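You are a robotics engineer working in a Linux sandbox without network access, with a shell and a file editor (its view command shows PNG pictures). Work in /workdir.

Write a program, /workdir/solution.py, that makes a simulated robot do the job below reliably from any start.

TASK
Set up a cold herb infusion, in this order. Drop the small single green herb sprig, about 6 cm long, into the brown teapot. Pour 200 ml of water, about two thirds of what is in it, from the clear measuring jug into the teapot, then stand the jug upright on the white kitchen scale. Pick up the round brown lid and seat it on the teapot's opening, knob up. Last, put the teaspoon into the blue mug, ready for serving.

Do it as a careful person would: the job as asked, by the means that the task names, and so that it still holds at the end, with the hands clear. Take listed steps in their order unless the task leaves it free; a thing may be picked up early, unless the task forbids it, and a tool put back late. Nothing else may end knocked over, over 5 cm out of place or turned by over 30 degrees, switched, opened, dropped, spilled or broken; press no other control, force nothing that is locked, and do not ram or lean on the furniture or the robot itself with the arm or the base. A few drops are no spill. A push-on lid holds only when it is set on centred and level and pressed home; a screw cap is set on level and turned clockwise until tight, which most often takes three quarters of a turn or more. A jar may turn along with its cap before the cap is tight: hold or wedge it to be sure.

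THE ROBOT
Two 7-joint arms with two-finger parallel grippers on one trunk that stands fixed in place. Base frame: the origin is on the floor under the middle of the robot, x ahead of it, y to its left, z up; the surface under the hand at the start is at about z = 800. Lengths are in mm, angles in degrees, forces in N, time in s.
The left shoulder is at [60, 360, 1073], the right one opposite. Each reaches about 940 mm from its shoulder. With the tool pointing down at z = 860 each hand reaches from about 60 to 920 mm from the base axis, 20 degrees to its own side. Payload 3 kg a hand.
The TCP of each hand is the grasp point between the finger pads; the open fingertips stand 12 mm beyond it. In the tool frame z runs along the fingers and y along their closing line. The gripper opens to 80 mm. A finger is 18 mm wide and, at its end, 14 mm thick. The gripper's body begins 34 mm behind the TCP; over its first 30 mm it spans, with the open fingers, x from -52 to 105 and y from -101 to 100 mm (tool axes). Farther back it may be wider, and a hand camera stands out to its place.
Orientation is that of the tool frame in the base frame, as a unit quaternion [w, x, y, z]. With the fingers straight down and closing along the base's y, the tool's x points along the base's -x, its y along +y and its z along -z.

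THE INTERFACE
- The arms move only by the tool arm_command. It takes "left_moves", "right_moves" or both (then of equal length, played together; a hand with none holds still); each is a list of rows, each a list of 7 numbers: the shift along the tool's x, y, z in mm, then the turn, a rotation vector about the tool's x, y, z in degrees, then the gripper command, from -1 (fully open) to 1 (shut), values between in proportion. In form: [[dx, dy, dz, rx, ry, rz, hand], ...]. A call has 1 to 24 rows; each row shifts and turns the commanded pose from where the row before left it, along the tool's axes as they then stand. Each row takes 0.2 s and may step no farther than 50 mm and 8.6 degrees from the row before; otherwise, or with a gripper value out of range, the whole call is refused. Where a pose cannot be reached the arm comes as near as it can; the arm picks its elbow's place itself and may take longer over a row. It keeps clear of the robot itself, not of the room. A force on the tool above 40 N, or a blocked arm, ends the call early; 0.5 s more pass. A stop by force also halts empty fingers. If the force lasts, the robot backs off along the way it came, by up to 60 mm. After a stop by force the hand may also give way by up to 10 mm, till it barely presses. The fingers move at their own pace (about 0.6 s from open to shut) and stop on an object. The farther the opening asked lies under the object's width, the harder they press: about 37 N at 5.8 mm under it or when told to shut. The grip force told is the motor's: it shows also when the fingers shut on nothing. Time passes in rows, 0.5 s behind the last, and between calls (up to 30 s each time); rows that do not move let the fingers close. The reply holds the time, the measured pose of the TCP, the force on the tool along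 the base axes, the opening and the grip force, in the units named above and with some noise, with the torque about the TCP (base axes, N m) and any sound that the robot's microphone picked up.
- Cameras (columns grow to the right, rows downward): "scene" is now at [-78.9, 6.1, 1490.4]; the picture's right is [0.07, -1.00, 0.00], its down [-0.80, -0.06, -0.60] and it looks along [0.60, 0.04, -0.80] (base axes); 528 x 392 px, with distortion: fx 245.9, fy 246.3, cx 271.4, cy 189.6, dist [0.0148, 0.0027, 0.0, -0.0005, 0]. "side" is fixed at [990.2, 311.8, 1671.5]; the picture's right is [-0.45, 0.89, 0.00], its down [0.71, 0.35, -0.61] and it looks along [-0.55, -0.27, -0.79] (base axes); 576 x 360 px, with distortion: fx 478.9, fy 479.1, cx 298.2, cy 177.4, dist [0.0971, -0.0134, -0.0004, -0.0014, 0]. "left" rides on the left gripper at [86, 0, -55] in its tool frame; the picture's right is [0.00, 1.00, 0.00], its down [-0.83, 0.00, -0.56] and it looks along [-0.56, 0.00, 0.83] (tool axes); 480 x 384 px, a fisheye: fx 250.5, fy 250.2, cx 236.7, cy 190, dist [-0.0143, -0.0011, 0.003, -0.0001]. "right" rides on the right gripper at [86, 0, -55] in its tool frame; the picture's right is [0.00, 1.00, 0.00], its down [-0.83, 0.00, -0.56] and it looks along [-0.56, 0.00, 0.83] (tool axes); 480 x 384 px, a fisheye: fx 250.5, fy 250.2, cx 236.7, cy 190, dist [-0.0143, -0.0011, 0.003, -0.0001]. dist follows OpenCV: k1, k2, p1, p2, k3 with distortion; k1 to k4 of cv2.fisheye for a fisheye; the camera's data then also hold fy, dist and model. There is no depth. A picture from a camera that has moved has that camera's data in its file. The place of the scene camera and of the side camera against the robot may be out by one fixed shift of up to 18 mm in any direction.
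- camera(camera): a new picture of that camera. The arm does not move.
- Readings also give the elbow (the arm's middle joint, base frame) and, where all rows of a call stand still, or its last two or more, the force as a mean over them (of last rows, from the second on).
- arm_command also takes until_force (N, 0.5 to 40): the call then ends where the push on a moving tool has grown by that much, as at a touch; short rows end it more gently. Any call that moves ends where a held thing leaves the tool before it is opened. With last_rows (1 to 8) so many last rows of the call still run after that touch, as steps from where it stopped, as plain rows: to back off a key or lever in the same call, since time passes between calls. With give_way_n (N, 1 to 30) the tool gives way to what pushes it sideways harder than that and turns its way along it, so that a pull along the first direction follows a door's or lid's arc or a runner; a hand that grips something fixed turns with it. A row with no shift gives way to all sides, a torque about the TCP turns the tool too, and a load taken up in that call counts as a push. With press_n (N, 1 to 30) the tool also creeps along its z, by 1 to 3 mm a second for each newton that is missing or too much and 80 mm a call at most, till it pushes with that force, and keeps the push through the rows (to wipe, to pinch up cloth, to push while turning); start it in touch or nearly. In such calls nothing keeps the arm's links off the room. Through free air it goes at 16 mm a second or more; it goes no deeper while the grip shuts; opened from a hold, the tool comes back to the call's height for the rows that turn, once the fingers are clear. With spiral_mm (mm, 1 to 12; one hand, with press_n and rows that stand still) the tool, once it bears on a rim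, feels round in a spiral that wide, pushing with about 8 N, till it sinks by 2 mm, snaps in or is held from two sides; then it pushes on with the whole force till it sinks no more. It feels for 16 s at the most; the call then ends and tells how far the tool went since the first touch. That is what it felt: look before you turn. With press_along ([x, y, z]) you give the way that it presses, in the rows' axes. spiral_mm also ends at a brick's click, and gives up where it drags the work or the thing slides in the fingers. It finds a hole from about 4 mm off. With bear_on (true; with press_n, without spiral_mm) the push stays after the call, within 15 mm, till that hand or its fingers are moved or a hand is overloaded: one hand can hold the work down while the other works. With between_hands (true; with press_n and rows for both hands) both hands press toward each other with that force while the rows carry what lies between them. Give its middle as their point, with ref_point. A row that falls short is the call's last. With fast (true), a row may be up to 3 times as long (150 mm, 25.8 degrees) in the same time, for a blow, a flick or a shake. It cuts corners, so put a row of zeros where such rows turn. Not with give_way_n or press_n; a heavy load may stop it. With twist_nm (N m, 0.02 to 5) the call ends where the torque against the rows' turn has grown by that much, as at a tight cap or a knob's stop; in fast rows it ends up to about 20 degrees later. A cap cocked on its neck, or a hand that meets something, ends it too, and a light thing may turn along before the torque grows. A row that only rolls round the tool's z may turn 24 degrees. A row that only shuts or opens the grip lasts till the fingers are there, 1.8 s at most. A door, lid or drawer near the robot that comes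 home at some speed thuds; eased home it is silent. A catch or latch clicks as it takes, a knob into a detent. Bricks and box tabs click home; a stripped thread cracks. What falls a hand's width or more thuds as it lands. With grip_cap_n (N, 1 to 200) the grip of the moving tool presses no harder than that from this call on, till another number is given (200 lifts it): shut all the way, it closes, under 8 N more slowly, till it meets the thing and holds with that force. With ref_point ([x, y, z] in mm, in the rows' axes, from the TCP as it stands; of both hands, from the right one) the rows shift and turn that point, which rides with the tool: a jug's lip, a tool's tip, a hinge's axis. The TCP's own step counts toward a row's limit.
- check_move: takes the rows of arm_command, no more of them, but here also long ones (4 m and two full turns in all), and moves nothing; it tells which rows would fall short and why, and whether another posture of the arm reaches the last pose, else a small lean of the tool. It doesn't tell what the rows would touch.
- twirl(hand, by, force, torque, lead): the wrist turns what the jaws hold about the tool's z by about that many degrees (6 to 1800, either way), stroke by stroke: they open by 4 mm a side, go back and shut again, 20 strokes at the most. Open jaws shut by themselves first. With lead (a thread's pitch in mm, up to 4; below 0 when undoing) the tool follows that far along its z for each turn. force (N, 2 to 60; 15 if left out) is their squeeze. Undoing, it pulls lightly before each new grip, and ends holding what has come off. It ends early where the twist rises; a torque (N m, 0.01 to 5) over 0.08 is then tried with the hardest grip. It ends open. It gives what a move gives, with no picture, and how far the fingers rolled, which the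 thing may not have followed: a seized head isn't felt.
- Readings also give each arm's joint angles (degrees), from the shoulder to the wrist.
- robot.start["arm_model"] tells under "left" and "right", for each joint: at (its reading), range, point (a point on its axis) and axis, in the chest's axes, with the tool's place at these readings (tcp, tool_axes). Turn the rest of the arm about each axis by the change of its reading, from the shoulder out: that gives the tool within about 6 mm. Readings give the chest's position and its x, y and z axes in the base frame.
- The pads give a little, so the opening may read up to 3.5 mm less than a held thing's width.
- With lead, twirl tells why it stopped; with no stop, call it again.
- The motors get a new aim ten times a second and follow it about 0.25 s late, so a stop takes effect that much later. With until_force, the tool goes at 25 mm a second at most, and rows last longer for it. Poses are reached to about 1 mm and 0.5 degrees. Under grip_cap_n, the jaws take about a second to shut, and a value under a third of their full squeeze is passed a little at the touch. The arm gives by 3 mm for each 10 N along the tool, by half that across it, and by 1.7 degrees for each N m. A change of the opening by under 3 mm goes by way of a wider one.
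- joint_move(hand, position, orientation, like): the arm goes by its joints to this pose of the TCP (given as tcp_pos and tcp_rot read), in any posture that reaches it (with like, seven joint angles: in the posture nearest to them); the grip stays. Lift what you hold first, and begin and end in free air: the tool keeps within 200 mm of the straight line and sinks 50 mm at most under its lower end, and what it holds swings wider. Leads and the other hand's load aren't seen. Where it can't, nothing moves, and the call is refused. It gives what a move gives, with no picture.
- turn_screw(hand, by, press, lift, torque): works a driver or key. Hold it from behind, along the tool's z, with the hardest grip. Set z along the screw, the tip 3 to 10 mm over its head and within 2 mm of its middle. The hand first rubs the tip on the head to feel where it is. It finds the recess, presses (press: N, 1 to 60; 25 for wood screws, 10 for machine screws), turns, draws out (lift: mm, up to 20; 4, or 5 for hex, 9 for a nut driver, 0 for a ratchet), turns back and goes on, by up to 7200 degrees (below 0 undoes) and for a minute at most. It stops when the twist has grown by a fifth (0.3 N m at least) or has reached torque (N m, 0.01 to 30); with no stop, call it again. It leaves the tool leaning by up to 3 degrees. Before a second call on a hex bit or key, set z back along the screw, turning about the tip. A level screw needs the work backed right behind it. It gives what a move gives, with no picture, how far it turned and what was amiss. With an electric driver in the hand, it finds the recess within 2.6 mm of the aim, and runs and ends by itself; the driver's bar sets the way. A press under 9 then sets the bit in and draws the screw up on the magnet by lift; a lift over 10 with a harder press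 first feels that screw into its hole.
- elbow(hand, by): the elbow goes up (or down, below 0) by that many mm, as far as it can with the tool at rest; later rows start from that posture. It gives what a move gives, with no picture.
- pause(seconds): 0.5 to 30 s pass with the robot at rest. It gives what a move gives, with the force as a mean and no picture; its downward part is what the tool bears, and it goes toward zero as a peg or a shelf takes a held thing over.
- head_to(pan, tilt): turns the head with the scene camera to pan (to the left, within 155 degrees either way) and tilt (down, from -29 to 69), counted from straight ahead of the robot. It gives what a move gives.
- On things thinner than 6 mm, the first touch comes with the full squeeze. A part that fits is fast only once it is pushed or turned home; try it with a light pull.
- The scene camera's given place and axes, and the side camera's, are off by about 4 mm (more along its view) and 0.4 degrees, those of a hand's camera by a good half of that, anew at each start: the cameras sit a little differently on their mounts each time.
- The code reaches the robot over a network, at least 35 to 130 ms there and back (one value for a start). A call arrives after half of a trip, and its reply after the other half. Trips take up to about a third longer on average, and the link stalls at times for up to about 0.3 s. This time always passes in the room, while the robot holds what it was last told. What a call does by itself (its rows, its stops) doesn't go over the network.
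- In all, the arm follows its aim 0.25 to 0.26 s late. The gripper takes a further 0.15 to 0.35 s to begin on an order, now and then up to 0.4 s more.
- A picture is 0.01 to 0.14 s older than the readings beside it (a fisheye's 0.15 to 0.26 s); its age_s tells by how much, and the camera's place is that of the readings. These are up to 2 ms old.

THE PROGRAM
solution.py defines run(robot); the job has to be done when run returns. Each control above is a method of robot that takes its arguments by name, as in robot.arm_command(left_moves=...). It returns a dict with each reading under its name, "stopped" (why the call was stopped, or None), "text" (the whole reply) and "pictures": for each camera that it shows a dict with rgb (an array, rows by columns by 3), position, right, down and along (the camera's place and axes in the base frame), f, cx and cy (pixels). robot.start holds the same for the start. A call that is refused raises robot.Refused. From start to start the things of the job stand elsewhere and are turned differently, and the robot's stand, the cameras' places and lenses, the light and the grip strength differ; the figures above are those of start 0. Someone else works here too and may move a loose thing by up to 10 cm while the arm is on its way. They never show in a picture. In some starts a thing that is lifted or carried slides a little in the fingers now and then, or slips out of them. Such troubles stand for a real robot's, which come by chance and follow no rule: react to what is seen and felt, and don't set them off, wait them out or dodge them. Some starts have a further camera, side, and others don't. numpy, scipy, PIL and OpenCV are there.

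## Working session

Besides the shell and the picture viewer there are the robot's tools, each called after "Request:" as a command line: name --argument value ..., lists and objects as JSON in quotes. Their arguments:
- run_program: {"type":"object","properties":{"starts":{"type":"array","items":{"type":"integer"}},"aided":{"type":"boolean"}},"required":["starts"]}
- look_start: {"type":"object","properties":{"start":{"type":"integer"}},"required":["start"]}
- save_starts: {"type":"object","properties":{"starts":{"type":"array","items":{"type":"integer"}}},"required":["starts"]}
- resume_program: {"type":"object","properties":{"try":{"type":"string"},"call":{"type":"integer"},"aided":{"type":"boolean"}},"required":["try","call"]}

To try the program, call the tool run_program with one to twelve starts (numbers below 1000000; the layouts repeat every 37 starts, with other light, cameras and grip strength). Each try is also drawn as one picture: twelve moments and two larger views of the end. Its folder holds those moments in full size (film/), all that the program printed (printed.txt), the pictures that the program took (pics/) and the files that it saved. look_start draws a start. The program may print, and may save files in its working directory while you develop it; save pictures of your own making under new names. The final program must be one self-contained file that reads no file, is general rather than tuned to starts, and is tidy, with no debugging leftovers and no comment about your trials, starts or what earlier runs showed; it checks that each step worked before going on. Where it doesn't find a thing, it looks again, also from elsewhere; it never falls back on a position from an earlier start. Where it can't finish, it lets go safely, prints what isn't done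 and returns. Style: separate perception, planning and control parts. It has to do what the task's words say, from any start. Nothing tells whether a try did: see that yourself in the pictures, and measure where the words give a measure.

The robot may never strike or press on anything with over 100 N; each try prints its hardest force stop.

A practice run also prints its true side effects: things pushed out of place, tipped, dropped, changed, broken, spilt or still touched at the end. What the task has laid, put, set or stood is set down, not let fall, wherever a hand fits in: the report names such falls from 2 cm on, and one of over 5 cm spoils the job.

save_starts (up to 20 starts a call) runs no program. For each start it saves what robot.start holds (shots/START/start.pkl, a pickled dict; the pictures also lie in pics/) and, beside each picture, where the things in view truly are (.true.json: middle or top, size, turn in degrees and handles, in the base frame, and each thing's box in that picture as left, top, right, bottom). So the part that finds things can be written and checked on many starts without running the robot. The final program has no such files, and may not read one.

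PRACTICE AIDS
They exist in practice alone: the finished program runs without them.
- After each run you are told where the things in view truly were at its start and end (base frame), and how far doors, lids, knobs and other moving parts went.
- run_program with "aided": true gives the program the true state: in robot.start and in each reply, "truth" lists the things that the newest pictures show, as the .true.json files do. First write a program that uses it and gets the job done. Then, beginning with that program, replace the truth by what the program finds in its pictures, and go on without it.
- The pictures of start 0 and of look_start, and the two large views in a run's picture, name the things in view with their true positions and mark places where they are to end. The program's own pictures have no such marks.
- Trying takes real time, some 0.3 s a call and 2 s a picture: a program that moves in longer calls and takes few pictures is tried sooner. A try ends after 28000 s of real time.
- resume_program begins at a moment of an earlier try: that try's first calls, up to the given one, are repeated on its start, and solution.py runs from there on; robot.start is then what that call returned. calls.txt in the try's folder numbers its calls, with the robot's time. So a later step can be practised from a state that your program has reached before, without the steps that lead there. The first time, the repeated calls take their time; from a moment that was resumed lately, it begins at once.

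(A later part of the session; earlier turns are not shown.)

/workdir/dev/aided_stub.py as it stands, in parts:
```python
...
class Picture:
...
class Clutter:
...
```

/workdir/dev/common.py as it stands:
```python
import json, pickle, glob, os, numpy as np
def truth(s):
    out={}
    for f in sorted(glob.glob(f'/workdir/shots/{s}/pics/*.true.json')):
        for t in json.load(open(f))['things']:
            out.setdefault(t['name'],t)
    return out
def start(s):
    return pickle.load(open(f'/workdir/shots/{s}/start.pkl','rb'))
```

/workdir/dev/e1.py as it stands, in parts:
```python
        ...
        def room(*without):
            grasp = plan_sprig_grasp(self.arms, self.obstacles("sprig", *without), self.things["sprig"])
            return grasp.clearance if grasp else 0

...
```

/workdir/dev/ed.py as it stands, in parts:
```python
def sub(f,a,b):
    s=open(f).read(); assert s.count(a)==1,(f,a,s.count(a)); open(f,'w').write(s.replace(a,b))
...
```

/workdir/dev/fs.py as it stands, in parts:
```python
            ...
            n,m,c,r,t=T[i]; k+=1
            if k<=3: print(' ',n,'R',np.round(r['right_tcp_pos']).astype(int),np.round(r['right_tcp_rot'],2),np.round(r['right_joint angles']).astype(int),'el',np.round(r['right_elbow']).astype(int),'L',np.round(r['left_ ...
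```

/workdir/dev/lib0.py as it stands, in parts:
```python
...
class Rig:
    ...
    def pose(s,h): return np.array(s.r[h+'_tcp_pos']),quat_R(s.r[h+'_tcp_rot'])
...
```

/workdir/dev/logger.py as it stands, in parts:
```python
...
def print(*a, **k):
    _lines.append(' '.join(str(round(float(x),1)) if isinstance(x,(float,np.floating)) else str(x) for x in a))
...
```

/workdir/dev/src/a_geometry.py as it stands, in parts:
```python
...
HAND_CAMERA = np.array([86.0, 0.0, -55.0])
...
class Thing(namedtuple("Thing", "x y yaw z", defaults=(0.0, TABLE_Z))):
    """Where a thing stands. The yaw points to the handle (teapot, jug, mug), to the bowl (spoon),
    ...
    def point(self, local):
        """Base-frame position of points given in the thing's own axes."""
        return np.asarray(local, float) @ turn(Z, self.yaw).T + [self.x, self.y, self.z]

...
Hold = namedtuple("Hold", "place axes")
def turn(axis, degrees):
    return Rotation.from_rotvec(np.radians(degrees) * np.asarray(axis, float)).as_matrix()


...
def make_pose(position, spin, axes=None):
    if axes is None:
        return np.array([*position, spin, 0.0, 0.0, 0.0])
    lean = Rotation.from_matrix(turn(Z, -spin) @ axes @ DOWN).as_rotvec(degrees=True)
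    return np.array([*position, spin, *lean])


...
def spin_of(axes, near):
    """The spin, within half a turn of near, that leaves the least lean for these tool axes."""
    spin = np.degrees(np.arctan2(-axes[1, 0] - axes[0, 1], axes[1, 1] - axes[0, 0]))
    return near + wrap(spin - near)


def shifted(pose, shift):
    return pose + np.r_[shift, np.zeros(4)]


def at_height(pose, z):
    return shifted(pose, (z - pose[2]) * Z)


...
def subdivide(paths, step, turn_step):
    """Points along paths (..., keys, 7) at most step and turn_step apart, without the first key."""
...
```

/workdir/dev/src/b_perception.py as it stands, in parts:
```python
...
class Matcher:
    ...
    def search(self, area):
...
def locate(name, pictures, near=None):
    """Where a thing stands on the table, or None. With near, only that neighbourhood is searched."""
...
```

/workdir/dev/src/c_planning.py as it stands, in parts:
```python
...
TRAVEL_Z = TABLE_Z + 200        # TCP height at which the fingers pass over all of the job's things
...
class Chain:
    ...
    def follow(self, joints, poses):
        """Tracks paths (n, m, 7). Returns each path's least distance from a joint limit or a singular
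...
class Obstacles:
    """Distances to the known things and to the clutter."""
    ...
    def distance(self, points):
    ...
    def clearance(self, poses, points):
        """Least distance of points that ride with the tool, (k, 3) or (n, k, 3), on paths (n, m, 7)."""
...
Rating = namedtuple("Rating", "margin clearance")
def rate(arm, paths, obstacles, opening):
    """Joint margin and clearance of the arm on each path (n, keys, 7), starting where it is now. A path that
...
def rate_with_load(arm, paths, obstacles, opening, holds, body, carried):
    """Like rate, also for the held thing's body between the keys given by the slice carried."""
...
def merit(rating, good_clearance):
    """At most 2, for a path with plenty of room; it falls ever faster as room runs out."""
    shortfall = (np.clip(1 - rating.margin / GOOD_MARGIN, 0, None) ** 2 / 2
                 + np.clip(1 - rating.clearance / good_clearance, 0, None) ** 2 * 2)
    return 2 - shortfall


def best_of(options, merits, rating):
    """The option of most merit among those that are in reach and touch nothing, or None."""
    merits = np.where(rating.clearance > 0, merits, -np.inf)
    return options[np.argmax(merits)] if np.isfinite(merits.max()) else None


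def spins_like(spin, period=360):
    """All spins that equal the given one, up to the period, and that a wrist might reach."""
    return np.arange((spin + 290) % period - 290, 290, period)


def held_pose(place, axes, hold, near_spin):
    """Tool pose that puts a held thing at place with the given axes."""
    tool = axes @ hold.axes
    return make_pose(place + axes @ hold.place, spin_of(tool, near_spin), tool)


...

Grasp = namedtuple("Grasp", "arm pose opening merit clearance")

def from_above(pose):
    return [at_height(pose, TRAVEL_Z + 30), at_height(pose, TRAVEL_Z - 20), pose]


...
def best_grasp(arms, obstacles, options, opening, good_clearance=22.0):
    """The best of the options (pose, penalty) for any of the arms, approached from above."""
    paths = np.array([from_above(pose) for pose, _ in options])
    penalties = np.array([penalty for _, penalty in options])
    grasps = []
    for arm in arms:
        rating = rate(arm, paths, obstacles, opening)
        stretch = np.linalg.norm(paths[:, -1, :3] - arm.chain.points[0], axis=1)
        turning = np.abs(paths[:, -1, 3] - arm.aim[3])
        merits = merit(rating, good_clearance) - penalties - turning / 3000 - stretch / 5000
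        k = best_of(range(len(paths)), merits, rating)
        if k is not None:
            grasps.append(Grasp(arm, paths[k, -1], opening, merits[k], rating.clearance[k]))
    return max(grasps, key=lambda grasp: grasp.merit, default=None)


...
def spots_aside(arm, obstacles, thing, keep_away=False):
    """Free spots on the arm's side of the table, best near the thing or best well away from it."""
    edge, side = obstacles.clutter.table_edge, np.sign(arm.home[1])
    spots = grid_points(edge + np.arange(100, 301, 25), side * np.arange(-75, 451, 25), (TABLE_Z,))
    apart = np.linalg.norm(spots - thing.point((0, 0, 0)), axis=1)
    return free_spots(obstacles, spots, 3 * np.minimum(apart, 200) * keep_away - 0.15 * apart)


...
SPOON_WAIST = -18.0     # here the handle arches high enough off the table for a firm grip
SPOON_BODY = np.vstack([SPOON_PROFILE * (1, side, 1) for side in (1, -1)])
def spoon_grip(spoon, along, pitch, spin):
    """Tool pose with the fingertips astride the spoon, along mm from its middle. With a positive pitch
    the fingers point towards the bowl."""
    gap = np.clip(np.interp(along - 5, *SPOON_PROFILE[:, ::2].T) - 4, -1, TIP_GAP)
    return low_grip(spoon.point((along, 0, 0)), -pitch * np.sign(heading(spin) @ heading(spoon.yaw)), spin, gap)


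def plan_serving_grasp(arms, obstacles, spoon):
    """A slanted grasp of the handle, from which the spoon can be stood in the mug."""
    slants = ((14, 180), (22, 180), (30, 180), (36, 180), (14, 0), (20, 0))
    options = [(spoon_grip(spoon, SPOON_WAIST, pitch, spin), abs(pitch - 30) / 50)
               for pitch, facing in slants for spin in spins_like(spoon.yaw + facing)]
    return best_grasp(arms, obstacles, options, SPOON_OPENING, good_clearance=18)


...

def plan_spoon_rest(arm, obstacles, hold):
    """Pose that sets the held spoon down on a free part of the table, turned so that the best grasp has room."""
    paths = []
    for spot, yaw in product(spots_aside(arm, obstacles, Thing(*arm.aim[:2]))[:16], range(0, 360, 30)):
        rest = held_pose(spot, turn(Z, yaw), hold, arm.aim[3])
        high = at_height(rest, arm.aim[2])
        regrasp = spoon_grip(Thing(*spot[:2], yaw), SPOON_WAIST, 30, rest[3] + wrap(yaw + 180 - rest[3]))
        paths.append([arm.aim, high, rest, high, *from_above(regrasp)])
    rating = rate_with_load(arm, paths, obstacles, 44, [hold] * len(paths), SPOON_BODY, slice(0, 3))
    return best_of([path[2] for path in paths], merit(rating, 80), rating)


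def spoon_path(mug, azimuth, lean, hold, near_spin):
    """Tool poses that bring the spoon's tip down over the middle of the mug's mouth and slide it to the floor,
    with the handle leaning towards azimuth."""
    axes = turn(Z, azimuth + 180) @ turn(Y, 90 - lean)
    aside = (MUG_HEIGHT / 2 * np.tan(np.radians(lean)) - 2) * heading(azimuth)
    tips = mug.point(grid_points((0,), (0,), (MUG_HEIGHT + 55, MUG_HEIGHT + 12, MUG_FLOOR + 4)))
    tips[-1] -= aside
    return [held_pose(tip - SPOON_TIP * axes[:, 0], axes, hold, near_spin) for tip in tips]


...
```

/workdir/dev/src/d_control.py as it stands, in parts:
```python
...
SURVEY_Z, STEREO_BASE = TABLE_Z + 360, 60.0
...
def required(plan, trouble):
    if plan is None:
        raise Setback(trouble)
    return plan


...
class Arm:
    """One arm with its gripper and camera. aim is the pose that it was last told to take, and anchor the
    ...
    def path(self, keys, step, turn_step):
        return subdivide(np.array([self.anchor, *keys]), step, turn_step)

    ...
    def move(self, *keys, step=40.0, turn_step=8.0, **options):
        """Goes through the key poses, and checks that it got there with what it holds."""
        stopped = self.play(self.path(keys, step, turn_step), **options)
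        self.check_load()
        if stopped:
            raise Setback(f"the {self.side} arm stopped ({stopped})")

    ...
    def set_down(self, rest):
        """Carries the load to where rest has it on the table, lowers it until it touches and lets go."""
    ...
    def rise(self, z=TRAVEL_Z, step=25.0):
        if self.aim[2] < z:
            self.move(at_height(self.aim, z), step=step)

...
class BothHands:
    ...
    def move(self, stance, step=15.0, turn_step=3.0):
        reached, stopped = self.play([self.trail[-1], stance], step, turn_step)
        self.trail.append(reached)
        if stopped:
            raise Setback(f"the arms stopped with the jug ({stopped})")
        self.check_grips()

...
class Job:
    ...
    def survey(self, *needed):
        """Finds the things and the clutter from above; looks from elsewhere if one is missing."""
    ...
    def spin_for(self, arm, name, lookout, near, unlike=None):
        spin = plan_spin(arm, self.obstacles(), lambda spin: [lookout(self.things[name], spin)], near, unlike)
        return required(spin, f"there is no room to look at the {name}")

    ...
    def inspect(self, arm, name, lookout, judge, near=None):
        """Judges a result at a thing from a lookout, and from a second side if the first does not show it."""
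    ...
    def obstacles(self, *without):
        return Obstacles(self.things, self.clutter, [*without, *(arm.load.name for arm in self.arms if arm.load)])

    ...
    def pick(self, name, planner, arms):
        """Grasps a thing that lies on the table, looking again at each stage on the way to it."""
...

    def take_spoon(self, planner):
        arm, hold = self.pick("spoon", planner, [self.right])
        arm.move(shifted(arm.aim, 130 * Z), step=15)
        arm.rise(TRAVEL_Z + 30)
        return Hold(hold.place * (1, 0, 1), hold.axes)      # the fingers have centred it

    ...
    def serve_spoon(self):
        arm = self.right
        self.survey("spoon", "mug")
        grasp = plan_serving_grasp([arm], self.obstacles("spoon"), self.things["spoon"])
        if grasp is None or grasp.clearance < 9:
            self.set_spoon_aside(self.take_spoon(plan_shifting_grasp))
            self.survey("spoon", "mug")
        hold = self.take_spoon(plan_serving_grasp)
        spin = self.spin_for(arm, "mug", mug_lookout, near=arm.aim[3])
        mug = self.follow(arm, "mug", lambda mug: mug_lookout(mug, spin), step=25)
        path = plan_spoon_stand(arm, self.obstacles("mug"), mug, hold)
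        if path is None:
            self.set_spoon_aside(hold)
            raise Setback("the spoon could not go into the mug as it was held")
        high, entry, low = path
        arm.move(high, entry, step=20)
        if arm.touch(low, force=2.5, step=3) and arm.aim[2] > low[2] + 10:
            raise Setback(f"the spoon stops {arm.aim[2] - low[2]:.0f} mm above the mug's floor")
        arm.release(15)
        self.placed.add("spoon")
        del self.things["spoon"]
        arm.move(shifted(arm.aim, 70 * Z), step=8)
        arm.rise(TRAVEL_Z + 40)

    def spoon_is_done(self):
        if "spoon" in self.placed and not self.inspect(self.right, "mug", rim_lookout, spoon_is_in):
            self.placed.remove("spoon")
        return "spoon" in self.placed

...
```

View /workdir/runs/040_start221/film.png

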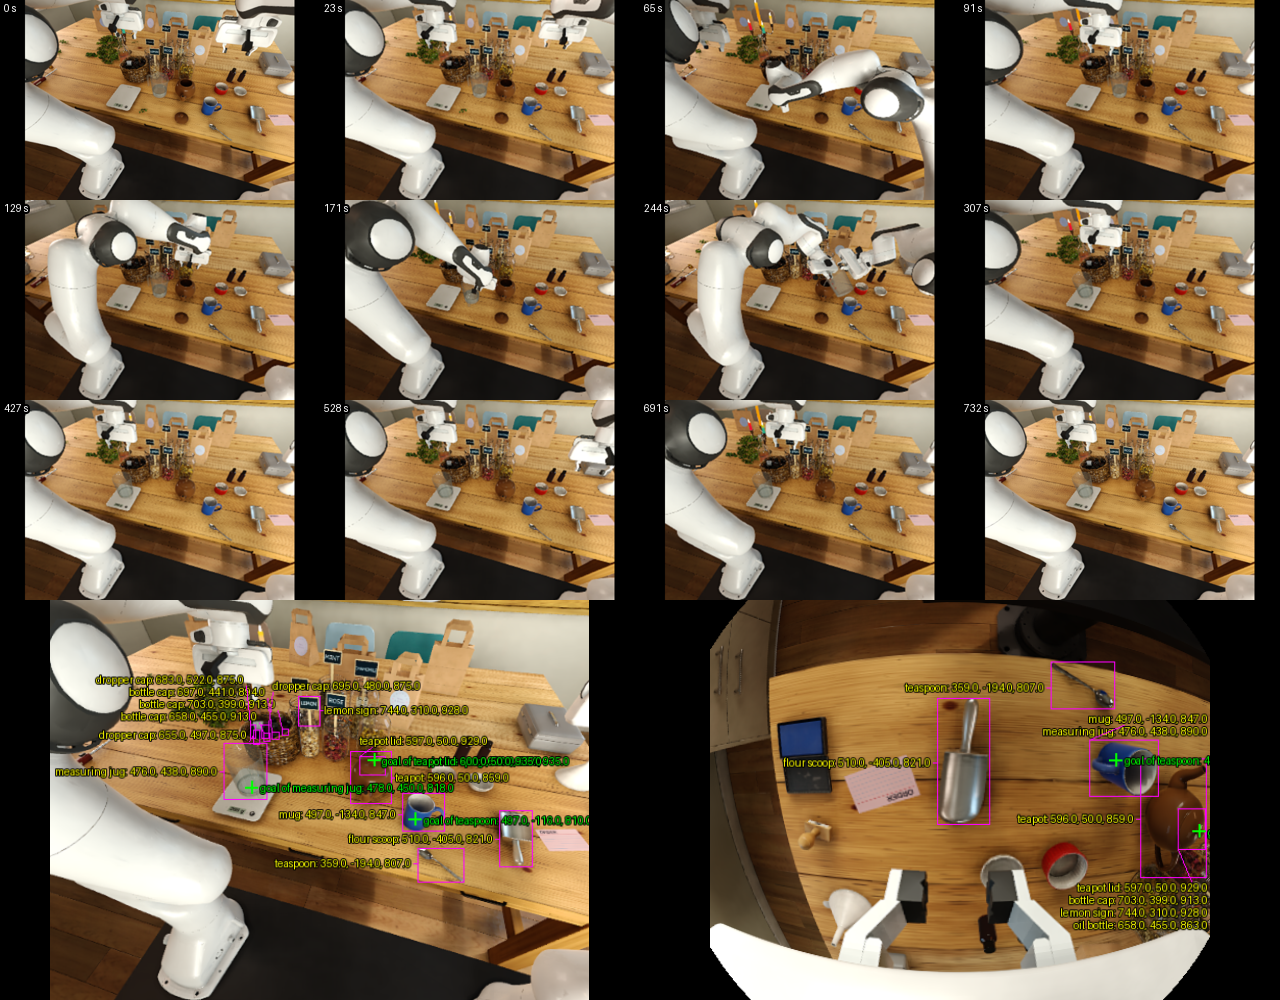

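```bash
cd /workdir; ls runs/040_start221/pics | tail -20; cat runs/040_start221/pics/$(ls runs/040_start221/pics | grep json | tail -1); echo; tail -42 runs/040_start221/calls.txt | cut -c1-120 | head -30; cat dev/mock.py | head -90; cat dev/ed.py dev/build.sh
```

```text
496_right.json
496_right.png
502_left.json
502_left.png
506_left.json
506_left.png
509_left.json
509_left.png
512_left.json
512_left.png
516_right.json
516_right.png
519_right.json
519_right.png
522_right.json
522_right.png
525_right.json
525_right.png
530_right.json
530_right.png
{"position": [375.1, -156.2, 1084.7], "right": [0.9656, -0.2601, -0.0038], "down": [-0.2392, -0.8936, 0.3798], "along": [-0.1021, -0.3659, -0.9251], "f": 250.5, "cx": 236.7, "cy": 190.0, "fy": 250.2, "dist": [-0.0143, -0.0011, 0.003, -0.0001], "model": "fisheye", "age_s": 0.259}
443 669.8 s camera
444 672.1 s arm_command
445 676.5 s arm_command
446 680.0 s arm_command
447 681.0 s pause
448 681.1 s camera
449 682.5 s arm_command
450 685.9 s joint_move
451 688.0 s joint_move
452 689.4 s arm_command
453 690.4 s pause
454 690.5 s camera
455 691.5 s arm_command
456 692.5 s pause
457 692.6 s camera
458 694.2 s arm_command
459 695.3 s pause
460 695.3 s camera
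461 696.5 s arm_command
462 697.5 s pause
463 697.6 s camera
464 700.7 s arm_command
465 702.6 s arm_command
466 703.6 s pause
467 703.7 s camera
468 704.7 s arm_command
469 705.8 s pause
470 705.8 s camera
471 708.1 s arm_command
472 709.2 s pause
import sys,pickle,os,copy,multiprocessing as mp
os.environ['OMP_NUM_THREADS']='1';os.environ['OPENBLAS_NUM_THREADS']='1'
exec(open('ds.py').read()); exec(open('src/d_control.py').read())
from common import truth,start
if not os.path.exists('cl.pkl'):
    run_,L=next(logs('016_start29')); Ps=[pic(d) for d in L[:8]]; T=true(L[7]); C=Clutter(Ps,T); C.bare=np.full_like(C.bare,100); pickle.dump((C.__dict__,tuple(T['scale'])),open('cl.pkl','wb'))
CD,CS=pickle.load(open('cl.pkl','rb')); RealClutter=Clutter
def things_of(t):
    def th(n,off=0,dy=0,key='centre'):
        x=t[n];p=np.array(x[key][:2])+off*heading(x['yaw']+dy)[:2];return Thing(p[0],p[1],x['yaw']+dy)
    return dict(teapot=th('teapot',3.5),jug=th('measuring jug',-14.5),lid=th('teapot lid'),mug=th('mug',-19),scale=th('kitchen scale pan',-18,90,'top'),sprig=th('marjoram sprig'),spoon=th('teaspoon'))
class Robot:
    class Refused(Exception): pass
    def __init__(s,n):
        s.start=st=start(n); s.T=things_of(truth(n)); s.r=dict(st,stopped=None); s.held={}; s.calls=0; s.minm=99
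        s.ch={k:Chain(st['arm_model'][k],np.array(st['chest position']),np.array(st['chest axes'])) for k in('left','right')}
    def pose(s,k):
        w,x,y,z=s.r[k+'_tcp_rot']; return np.array(s.r[k+'_tcp_pos'],float),Rotation.from_quat([x,y,z,w]).as_matrix()
    def put(s,k,p,A):
        x,y,z,w=Rotation.from_matrix(A).as_quat(); s.r[k+'_tcp_pos']=list(p); s.r[k+'_tcp_rot']=[w,x,y,z]
    def arm_command(s,left_moves=None,right_moves=None,until_force=None):
        s.calls+=1; s.r=dict(s.r,stopped=None)
        for k,rows in (('left',left_moves),('right',right_moves)):
            if not rows: continue
            rows=np.array(rows); p,A=s.pose(k); P=[]
            assert len(rows)<=24 and np.linalg.norm(rows[:,:3],axis=1).max()<=50 and np.linalg.norm(rows[:,3:6],axis=1).max()<=8.6,rows
            for r in rows: p=p+A@r[:3]; A=A@Rotation.from_rotvec(r[3:6],degrees=True).as_matrix(); P.append(make_pose(p,spin_of(A,0),A))
            m,_,j=s.ch[k].follow(s.r[k+'_joint angles'],np.array([P])); s.r[k+'_joint angles']=list(j[0]); s.put(k,p,A)
            st=[f.name for f in __import__('traceback').extract_stack()[-7:-1]]
            if m[0]<0.5 and ('withdraw' not in st or A[2,2]>-.5): print('LIMIT',k,round(m[0]),st)
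            if left_moves and right_moves: s.minm=min(s.minm,m[0])
            w=(1-rows[-1,6])*40
            if w==0 and k=='right' and 'left' in s.held: w=10
            elif w==0:
                if k not in s.held:
                    n=min(('sprig','jug','lid','spoon'),key=lambda n:np.linalg.norm(s.T[n].point((0,0,114) if n=='jug' else (0,0,10))-p)); t=s.T[n]; s.held[k]=n,A.T@(t.point((0,0,0))-p),A.T@turn(Z,t.yaw)
                w={'sprig':10,'jug':4,'lid':18,'spoon':6}[s.held[k][0]]
            elif k in s.held:
                n,o,B=s.held.pop(k); q=p+A@o; B=A@B; s.T[n]=Thing(q[0],q[1],np.degrees(np.arctan2(B[1,0],B[0,0])))
            s.r[k+'_grip_width']=w
        if until_force and 'touch' in st and 'clamp_handle' not in st and len(left_moves or right_moves)<24: s.r['stopped']='touch'
        return s.r
    def check_move(s,left_moves,right_moves): assert len(left_moves)==len(right_moves)<=24; return {}
    def pause(s,seconds): s.calls+=1; s.r=dict(s.r,stopped=None); return s.r
    def camera(s,camera): s.calls+=1; return dict(pictures={camera:None})
    def joint_move(s,hand,position,orientation,like):
        s.r=dict(s.r,stopped=None); s.r[hand+'_tcp_pos']=position; s.r[hand+'_tcp_rot']=orientation; s.r[hand+'_joint angles']=like; return s.r
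def one(n):
    global print,locate,Picture,StereoPair,Clutter,lid_slip,sprig_is_in,mouth_is_shut,spoon_is_in,read_scale
    out=[]; print=lambda *a:out.append(' '.join(map(str,a))+(__import__('traceback').format_exc()[-400:] if os.environ.get('TB') and 'Stopping' in str(a[0]) else ''))
    n,seed=n; R=Robot(n); Picture=lambda d,pose,o:type('P',(),dict(position=pose[:3])); StereoPair=lambda *a:None; sc=R.T['scale']
    if seed:
        rng=np.random.default_rng([n,seed]); cl0=RealClutter.__new__(RealClutter); cl0.__dict__.update(CD); o=np.array([sc.x-CS[0],sc.y-CS[1]]); cl0.AREA=tuple(np.array(RealClutter.AREA)+np.repeat(o,2))
        for name in MOVE:
            for _ in range(50):
                t=R.T[name]; d=rng.uniform(40,100)*heading(rng.uniform(0,360)); t=Thing(t.x+d[0],t.y+d[1],t.yaw+rng.uniform(-20,20)); B=np.array(BULK[name],float); c=t.point(B[:,:3]*(1,1,0)+5*Z)
                if (Obstacles(R.T,cl0,[name]).distance(c)-B[:,2]).min()>5 and (c[:,0]-B[:,2]).min()>CD['table_edge']+o[0]: R.T[name]=t; break
    locate=lambda name,p,near=None:R.T[name]
    def Clutter(p,t):
        c=RealClutter.__new__(RealClutter); c.__dict__.update(CD); o=np.array([sc.x-CS[0],sc.y-CS[1]]); c.AREA=tuple(np.array(RealClutter.AREA)+np.repeat(o,2)); c.table_edge+=o[0]; return c
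    lid_slip=lambda p,h:np.zeros(3); globals()["jug_slide"]=lambda *a:0; sprig_is_in=mouth_is_shut=spoon_is_in=lambda *a:True; read_scale=lambda *a:260
    saved={}
    def wrapf(name,show):
        f=saved[name]=globals()[name]
        def g(*a,**k):
            t0=time.time(); r=f(*a,**k); print(name[5:9],show(r) if r is not None else None,*(['%.0fs'%(time.time()-t0)]*(time.time()-t0>12))); return r
        globals()[name]=g
    for nm in('plan_sprig_grasp','plan_lid_grasp','plan_serving_grasp','plan_shifting_grasp'): wrapf(nm,lambda r:'%.0f'%r.clearance)
    wrapf('plan_pours',lambda r:'%d:'%len(r)+','.join('%.0f'%x for x in (r[0].margin,r[0].clearance)) if r else '-')
    wrapf('best_route',lambda r:'l%.0f t%.0f'%(r.stances[1,2]-800,r.stances[-1,3]-r.stances[0,3]))
    wrapf('plan_spoon_rest',lambda r:str(np.round(r[[0,1,3]]).astype(int)))
    if os.environ.get('V'): sys.stdout.write(str({k:tuple(int(x) for x in v[:3]) for k,v in R.T.items()})+'\n')
    try: run(R)
    except Exception: print(__import__('traceback').format_exc()[-100:])
    globals().update(saved)
    o=[x for i,x in enumerate(out) if not(i and x==out[i-1]) and not x.startswith(('The scale shows','All four'))]
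    return '%2d/%d m%.0f '%(n,seed,R.minm)+'|'.join(o)[:int(os.environ.get('W',330))]
MOVE=os.environ.get('MOVE','sprig,lid,spoon,jug').split(',')
if __name__=='__main__':
    seed=int(sys.argv[1]); ns=[int(a) for a in sys.argv[2:]] or range(37)
    with mp.Pool(os.cpu_count()) as p:
        for r in p.imap(one,[(n,seed) for n in ns]): sys.stdout.write(r+'\n'); sys.stdout.flush()
def sub(f,a,b):
    s=open(f).read(); assert s.count(a)==1,(f,a,s.count(a)); open(f,'w').write(s.replace(a,b))
G,P,C,D='src/a_geometry.py','src/b_perception.py','src/c_planning.py','src/d_control.py'
#!/bin/bash
cd /workdir/dev
case $1 in
 aided) cat src/a_geometry.py aided_stub.py src/c_planning.py src/d_control.py logger.py > ../solution.py;;
 dev) cat src/a_geometry.py src/b_perception.py src/c_planning.py src/d_control.py logger.py > ../solution.py;;
 final) cat src/a_geometry.py src/b_perception.py src/c_planning.py src/d_control.py > ../solution.py;;
esac
python3 -m py_compile ../solution.py && wc -l ../solution.py
```

```bash
cd /workdir/dev; cat > rp.py <<'E'
# replay helpers: pictures of a final-build run
import json,glob,os,re,sys,time,pickle
from PIL import Image
for f in ('a_geometry','b_perception','c_planning','d_control'): exec(open(f'/workdir/dev/{os.environ.get("SRC","src")}/{f}.py').read())
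MOUNT=np.array([[0,1,0],[-.83,0,-.56],[-.56,0,.83]]); MOUNT/=np.linalg.norm(MOUNT,axis=1,keepdims=True)
def load(f,opening=80):
    d=json.load(open(f[:-4]+'.json')); d['rgb']=np.array(Image.open(f).convert('RGB'))
    A=Rotation.from_matrix(np.array([d['right'],d['down'],d['along']]).T@MOUNT).as_matrix()
    p=Picture(d,make_pose(np.array(d['position'])-A@HAND_CAMERA,spin_of(A,0),A),opening); p.file=os.path.basename(f); return p
def posof(f):
    d=json.load(open(f[:-4]+'.json')); A=np.array([d['right'],d['down'],d['along']]).T@MOUNT; return np.array(d['position'])-A@HAND_CAMERA
def files(run): return sorted([f for f in glob.glob(f'/workdir/runs/{run}/pics/*.png') if re.search('(left|right).png',f)],key=lambda f:int(os.path.basename(f).split('_')[0]))
def surveys(run):
    F=files(run); P=np.array([posof(f) for f in F]); out=[]
    want=[(x+d,s*y,SURVEY_Z) for s in(1,-1) for x,y,l in ((490,290,16),(680,170,0)) for d in(0,60)]
    i=0
    while i<len(F):
        if np.linalg.norm(P[i]-want[0])<6:
            g=[F[i]];j=i
            for w in want[1:]:
                k=next((k for k in range(j+1,min(j+5,len(F))) if np.linalg.norm(P[k]-w)<6),None)
                if k is None: break
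                g.append(F[k]);j=k
            if len(g)==8: out.append(g); i=j
        i+=1
    return out
E
cat > q1.py <<'E'
exec(open('rp.py').read())
from common import start
run='040_start221'
F=files(run); print([ (os.path.basename(f)[:-4],posof(f).round().astype(int).tolist()) for f in F[-11:]])
S=surveys(run); print(len(S))
class R: start=start(36)
arm=Arm(R,'right'); arm.aim=arm.home; arm.reading=dict(arm.reading); arm.reading['right_joint angles']=arm.home_joints
for g in S[-2:]:
    Ps=[load(f) for f in g]
    T={n:locate(n,Ps[::2]) for n in ('spoon','mug')}; T.update(teapot=Thing(599,50,0),scale=Thing(460,450,0),jug=Thing(485,449,-131,818))
    print({k:np.round(v[:3]).tolist() for k,v in T.items()})
    C=Clutter(Ps,T); print('edge',C.table_edge, C.distance(T['spoon'].point([(a,0,5) for a in(-60,-18,0,50)])))
    O=Obstacles(T,C,['spoon'])
    g1=plan_serving_grasp([arm],O,T['spoon']); print(g1 and (g1.pose.round(),g1.merit,g1.clearance))
    nxt=load(F[F.index(g[-1])+1],26); print(nxt.file,nxt.pose.round(),locate('spoon',[nxt],T['spoon']))
E
python3 q1.py
```

```text
[('491_right', [740, -171, 1160]), ('496_right', [356, -227, 1016]), ('502_left', [491, 290, 1160]), ('506_left', [551, 290, 1159]), ('509_left', [681, 169, 1160]), ('512_left', [741, 170, 1159]), ('516_right', [491, -290, 1160]), ('519_right', [551, -290, 1159]), ('522_right', [680, -170, 1161]), ('525_right', [740, -170, 1160]), ('530_right', [356, -227, 1013])]
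11
{'spoon': [364.0, -195.0, 64.0], 'mug': [500.0, -119.0, 271.0], 'teapot': [599, 50, 0], 'scale': [460, 450, 0], 'jug': [485, 449, -131]}
edge 324.67792 [149.81546 183.03976 195.61613 237.96829]
(array([ 355., -213.,  816., -116.,   -0.,   14.,    0.]), np.float64(1.164039522147991), np.float64(49.75599670410156))
496_right.png [ 356. -227. 1016. -105.   -0.   12.    0.] Thing(x=np.float64(357.4240130849278), y=np.float64(-197.68390820368595), yaw=np.float64(63.4765625), z=800.0)
{'spoon': [364.0, -195.0, 64.0], 'mug': [500.0, -119.0, 272.0], 'teapot': [599, 50, 0], 'scale': [460, 450, 0], 'jug': [485, 449, -131]}
edge 325.6832 [145.23286 178.19312 190.6968  232.97823]
None
530_right.png [ 356. -227. 1013. -105.   -0.   12.    0.] Thing(x=np.float64(357.7345599599278), y=np.float64(-197.68390820368595), yaw=np.float64(63.453125), z=800.0)
```

```bash
cd /workdir/dev; cat > q2.py <<'E'
exec(open('rp.py').read())
from common import start
class R: start=start(36)
arm=Arm(R,'right'); arm.aim=arm.home; arm.reading=dict(arm.reading); arm.reading['right_joint angles']=arm.home_joints
print(arm.home_joints.round(),arm.chain.limits.round().tolist())
sp=Thing(357.5,-197.7,63.5)
for pitch,facing in ((0,180),(8,180),(14, 180), (22, 180), (30, 180), (36, 180), (0,0),(14, 0), (20, 0)):
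    for spin in spins_like(sp.yaw+facing):
        p=spoon_grip(sp,SPOON_WAIST,pitch,spin)
        poses=subdivide(np.array([[arm.aim,*from_above(p)]]),60,20)
        m,_,j=arm.chain.follow(arm.joints,poses)
        print(pitch,facing,round(spin),m.round(1),j[0].round())
for n in range(0,37,4):
    class R: start=start(n)
    print(n,Arm(R,'right').home_joints.round(),Arm(R,'left').home_joints.round())
E
python3 q2.py
```

```text
[  5. -11. -11. 115.  -4.  92.  -5.] [[-164.0, 164.0], [-99.0, 99.0], [-164.0, 164.0], [27.0, 174.0], [-164.0, 164.0], [-33.0, 179.0], [-209.0, 119.0]]
0 180 -116 [-30.3] [-16.   2.  40. 169.  -9.  10. 149.]
0 180 244 [-16.1] [  83.    2.  -52.  169.   12.   10. -225.]
8 180 -116 [-2.] [  4.   3.  32. 169.  50.   3. 102.]
8 180 244 [-29.6] [ 124.   -5. -100.  173.    4.    0. -224.]
14 180 -116 [0.7] [ 18.   4.  20. 163.  90.   4.  65.]
14 180 244 [-56.7] [ 123.  -10. -106.  175.   -5.   -8. -223.]
22 180 -116 [-1.2] [ 24.   3.  10. 162. 113.  11.  39.]
22 180 244 [-51.4] [ 122.  -15. -111.  177.   -8.  -18. -228.]
30 180 -116 [-2.6] [ 20.   2.   8. 163. 121.  19.  26.]
30 180 244 [-27.5] [ 132.  -24. -129.  178.  -16.  -27. -231.]
36 180 -116 [-4.] [ 17.   1.   7. 165. 124.  27.  19.]
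36 180 244 [-20.] [ 133.  -30. -137.  177.  -28.  -33. -229.]
0 0 64 [3.1] [ 28.   2.  -1. 169.   0.   9. -37.]
14 0 64 [-44.8] [113.  -9. -93. 175.   9.  -8. -52.]
20 0 64 [-24.] [ 128.  -18. -110.  176.   12.  -16.  -60.]
0 [ -1. -11.  -6. 115.  -3.  92.  -6.] [ -1. -11.  -5. 115.  -3.  92.  -6.]
4 [ -0. -11.  -6. 115.  -3.  92.  -6.] [ -0. -11.  -6. 115.  -3.  92.  -6.]
8 [ -4. -11.  -3. 115.  -2.  91.  -6.] [  2. -11.  -9. 115.  -3.  92.  -5.]
12 [  2. -11.  -9. 115.  -3.  92.  -5.] [ -1. -11.  -5. 115.  -3.  92.  -6.]
16 [ -2. -11.  -5. 115.  -3.  92.  -6.] [  5. -11. -11. 115.  -4.  92.  -5.]
20 [  2. -11.  -8. 115.  -3.  92.  -5.] [  6. -11. -12. 115.  -4.  92.  -5.]
24 [  3. -11.  -9. 115.  -3.  92.  -5.] [ -0. -11.  -6. 115.  -3.  92.  -6.]
28 [  0. -11.  -6. 115.  -3.  92.  -6.] [ -2. -11.  -5. 115.  -3.  92.  -6.]
32 [  3. -11.  -9. 115.  -3.  92.  -5.] [ -1. -11.  -5. 115.  -3.  91.  -6.]
36 [  5. -11. -11. 115.  -4.  92.  -5.] [  1. -11.  -7. 115.  -3.  92.  -6.]
```

```bash
cd /workdir/dev
cat > /tmp/e.py <<'E'
exec(open('ed.py').read())
sub(P,'"arm pose opening merit clearance")','"arm pose opening merit margin clearance")')
sub(P,'merits[k], rating.clearance[k]))','merits[k], rating.margin[k], rating.clearance[k]))')
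s=open(P).read(); a=s.index('def plan_spoon_rest'); b=s.index('def spoon_path')
s=s[:a]+'''def plan_spoon_rest(arm, server, obstacles, hold):
    """Pose that sets the held spoon down on a free part of the table, where the server's best grasp has room."""
    paths, regrasps = [], []
    for spot, yaw in product(spots_aside(server, obstacles, Thing(*arm.aim[:2]))[:48:2], range(0, 360, 30)):
        rest = held_pose(spot, turn(Z, yaw), hold, arm.aim[3])
        paths.append([arm.aim, at_height(rest, arm.aim[2]), rest])
        regrasps.append([server.home, *from_above(spoon_grip(Thing(*spot[:2], yaw), SPOON_WAIST, 30, yaw - 180))])
    if not paths:
        return None
    rating = Rating(*np.minimum(rate_with_load(arm, paths, obstacles, 44, [hold] * len(paths), SPOON_BODY, slice(3)),
                                rate(server, regrasps, obstacles, 44)))
    return best_of([path[-1] for path in paths], merit(rating, 60) + np.minimum(rating.margin, 12) / 12, rating)


'''+s[b:]; open(P,'w').write(s)
s=open(D).read(); a=s.index('    def take_spoon'); b=s.index('        spin = self.spin_for(arm, "mug", mug_lookout')
s=s[:a]+'''    def take_spoon(self, planner, arms):
        arm, hold = self.pick("spoon", planner, arms)
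        arm.move(shifted(arm.aim, 130 * Z), step=15)
        arm.rise(TRAVEL_Z + 30)
        return Hold(hold.place * (1, 0, 1), hold.axes)      # the fingers have centred it

    def set_spoon_aside(self, hold, server):
        """Sets the spoon down in a free place, where the arm that is to serve it can grasp it better."""
        rest = plan_spoon_rest(self.arm, server, self.obstacles(), hold)
        self.arm.set_down(required(rest, "there is no free place for the spoon"))

    def serve_spoon(self):
        self.survey("spoon", "mug")
        arm = self.left if self.things["mug"].y > 0 else self.right
        grasp = plan_serving_grasp([arm], self.obstacles("spoon"), self.things["spoon"])
        spare = 4 * self.attempt        # each failure asks for more room
        if grasp is None or grasp.clearance < 9 + spare or grasp.margin < 4 + spare:
            self.set_spoon_aside(self.take_spoon(plan_shifting_grasp, self.arms), arm)
            self.survey("spoon", "mug")
        hold = self.take_spoon(plan_serving_grasp, [arm])
'''+s[b:]; open(D,'w').write(s)
sub(D,'self.set_spoon_aside(hold)\n','self.set_spoon_aside(hold, arm)\n')
sub(D,'self.inspect(self.right, "mug"','self.inspect(self.arm, "mug"')
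E
python3 /tmp/e.py
sed -i "s/wrapf(nm,lambda r:'%.0f'%r.clearance)/wrapf(nm,lambda r:'%s%.0f,%.0f'%(r.arm.side[0],r.margin,r.clearance))/" mock.py
time python3 mock.py 0 36 33 21 20 19 24
```

```text
36/0 m99 Stopping: 'Grasp' object has no attribute 'margin'. Not done: the sprig into the teapot; 200 ml of water into the teapot and the jug onto the scale; the lid onto the teapot; the teaspoon into the mug.
33/0 m99 Stopping: 'Grasp' object has no attribute 'margin'. Not done: the sprig into the teapot; 200 ml of water into the teapot and the jug onto the scale; the lid onto the teapot; the teaspoon into the mug.
21/0 m99 Stopping: 'Grasp' object has no attribute 'margin'. Not done: the sprig into the teapot; 200 ml of water into the teapot and the jug onto the scale; the lid onto the teapot; the teaspoon into the mug.
20/0 m99 Stopping: 'Grasp' object has no attribute 'margin'. Not done: the sprig into the teapot; 200 ml of water into the teapot and the jug onto the scale; the lid onto the teapot; the teaspoon into the mug.
19/0 m99 Stopping: 'Grasp' object has no attribute 'margin'. Not done: the sprig into the teapot; 200 ml of water into the teapot and the jug onto the scale; the lid onto the teapot; the teaspoon into the mug.
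24/0 m99 Stopping: 'Grasp' object has no attribute 'margin'. Not done: the sprig into the teapot; 200 ml of water into the teapot and the jug onto the scale; the lid onto the teapot; the teaspoon into the mug.
  File "/tmp/e.py", line 2, in <module>
    sub(P,'"arm pose opening merit clearance")','"arm pose opening merit margin clearance")')
    ~~~^^^^^^^^^^^^^^^^^^^^^^^^^^^^^^^^^^^^^^^^^^^^^^^^^^^^^^^^^^^^^^^^^^^^^^^^^^^^^^^^^^^^^^
  File "<string>", line 2, in sub
AssertionError: ('src/b_perception.py', '"arm pose opening merit clearance")', 0)

real	0m2.264s
user	0m3.949s
sys	0m0.199s
```

```bash
cd /workdir/dev; sed -i 's/sub(P,/sub(C,/; s/open(P)/open(C)/; s/open(P,/open(C,/; s/\[:48:2\]/[:28]/' /tmp/e.py; python3 /tmp/e.py;  time python3 mock.py 0 36 33 21 20 19 24
```

```text
36/0 m11 spri r44,30|spri r40,30|pour -|pour 205:15,21|rout l12 t113|pour 5:12,21|rout l30 t40|lid_ l17,24|serv None|shif l40,41|shif l44,41|spoo [ 425 -293  -90]|serv r15,39
33/0 m16 spri r41,51|spri r45,51|pour -|pour 190:15,24|rout l12 t-85|pour 5:16,24|rout l30 t40|lid_ l19,19|lid_ l20,19|serv r3,52|shif l36,57|shif l42,57|spoo [ 410 -166  -30]|serv r13,53
21/0 m10 spri r28,22|spri r27,22|pour -|pour 160:14,25|rout l12 t181|pour 5:10,25|rout l30 t40|lid_ l28,59|serv r34,22
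20/0 m13 spri l15,51|pour 4:13,12|rout l30 t60|lid_ r20,34|serv r6,43
19/0 m22 spri r40,31|spri r39,31|pour -|pour 220:21,24|rout l12 t-94|pour 5:22,24|rout l30 t40|lid_ l26,24|serv r47,2|shif r47,16|spoo [ 649 -308   60]|serv r30,16|serv r29,16
24/0 m20 spri r42,58|spri r45,58|pour -|pour 245:20,25|rout l12 t-207|pour 5:20,25|rout l30 t40|lid_ r17,55|lid_ r18,55|serv r48,2|shif r39,12|shif r35,12|spoo [ 475 -143   90]|serv r20,59
real	0m24.895s
user	0m46.818s
sys	0m0.355s
```

```bash
cd /workdir/dev; (for s in 0 1 2 3; do W=600 MOVE=sprig,lid,spoon,jug,mug python3 mock.py $s > /tmp/mock_$s.txt 2>&1; done; echo done > /tmp/mock_done) ; grep -h -E "Setback|Stopping|LIMIT|Error" /tmp/mock_[0-3].txt | cut -c1-420
```

```text
34/1 m99 spri l19,22|pour -|rout None|Setback: there is no room to shift the jug.|pour -|rout None|Setback: there is no room to shift the jug.|pour -|rout None|Setback: there is no room to shift the jug.|pour -|rout None|Setback: there is no room to shift the jug.|pour -|rout None|Setback: there is no room to shift the jug.|pour -|rout None|Setback: there is no room to shift the jug.|pour -|rout None|Setback: there i
```

```bash
cd /workdir/dev; wc -l /tmp/mock_[0-3].txt; grep -c shif /tmp/mock_[0-3].txt; grep shif /tmp/mock_0.txt | sed -E 's/ m[0-9]+ .*\|serv ([^|]*\|shif)/ serv \1/' | cut -c1-120; V=1 W=100 MOVE=sprig,lid,spoon,jug,mug python3 mock.py 1 34
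```

```text
   37 /tmp/mock_0.txt
   37 /tmp/mock_1.txt
   37 /tmp/mock_2.txt
   37 /tmp/mock_3.txt
  148 total
/tmp/mock_0.txt:15
/tmp/mock_1.txt:13
/tmp/mock_2.txt:19
/tmp/mock_3.txt:16
 5/0 serv r33,8|shif r45,12|spoo [511 -92 -45]|serv r26,43
10/0 serv r4,62|shif r14,89|spoo [ 475 -316   90]|serv r22,55
11/0 serv r3,72|shif l40,98|shif l41,98|spoo [ 416 -209  -60]|serv r18,62
14/0 serv r48,7|shif r33,23|spoo [ 460 -141  150]|serv r18,44|serv r17,44
15/0 serv r48,2|shif r45,13|shif r44,13|spoo [ 584 -356   45]|serv r48,47|serv r46,47
17/0 serv None|shif r34,17|shif r19,17|spoo [ 599 -392  120]|serv r22,15
19/0 serv r47,2|shif r47,16|spoo [ 649 -308   60]|serv r30,16|serv r29,16
24/0 serv r48,2|shif r39,12|shif r35,12|spoo [ 475 -143   90]|serv r20,59
26/0 serv r16,3|shif l42,20|shif l28,20|spoo [ 475 -268 -270]|serv r21,41
27/0 serv r23,6|shif r48,19|spoo [525 -66  90]|serv r25,22|serv r24,22
28/0 serv None|shif r42,14|spoo [455 -88 165]|serv r22,42
32/0 serv None|shif r48,18|shif r49,18|spoo [ 619 -186  -15]|serv r48,47|serv r51,47
33/0 serv r3,52|shif l36,57|shif l42,57|spoo [ 410 -166  -30]|serv r13,53
35/0 serv None|shif r48,13|shif r51,13|spoo [ 632 -188 -120]|serv r48,25|serv r51,25
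36/0 serv None|shif l40,41|shif l44,41|spoo [ 425 -293  -90]|serv r15,39
34/1 m99 spri l19,22|pour -|rout None|Setback: there is no room to shift the jug.|pour -|rout None|Setback: t
{'teapot': (699, 0, 0), 'jug': (694, 139, 31), 'lid': (531, 161, -86), 'mug': (590, -248, -29), 'scale': (560, 400, 0), 'sprig': (531, 274, 141), 'spoon': (503, -325, 28)}
```

```bash
cd /workdir/dev; ./build.sh final; awk 'length>120' ../solution.py; cp -r src src_v8; cp ../solution.py final_v8.py
```

```text
1862 ../solution.py
```

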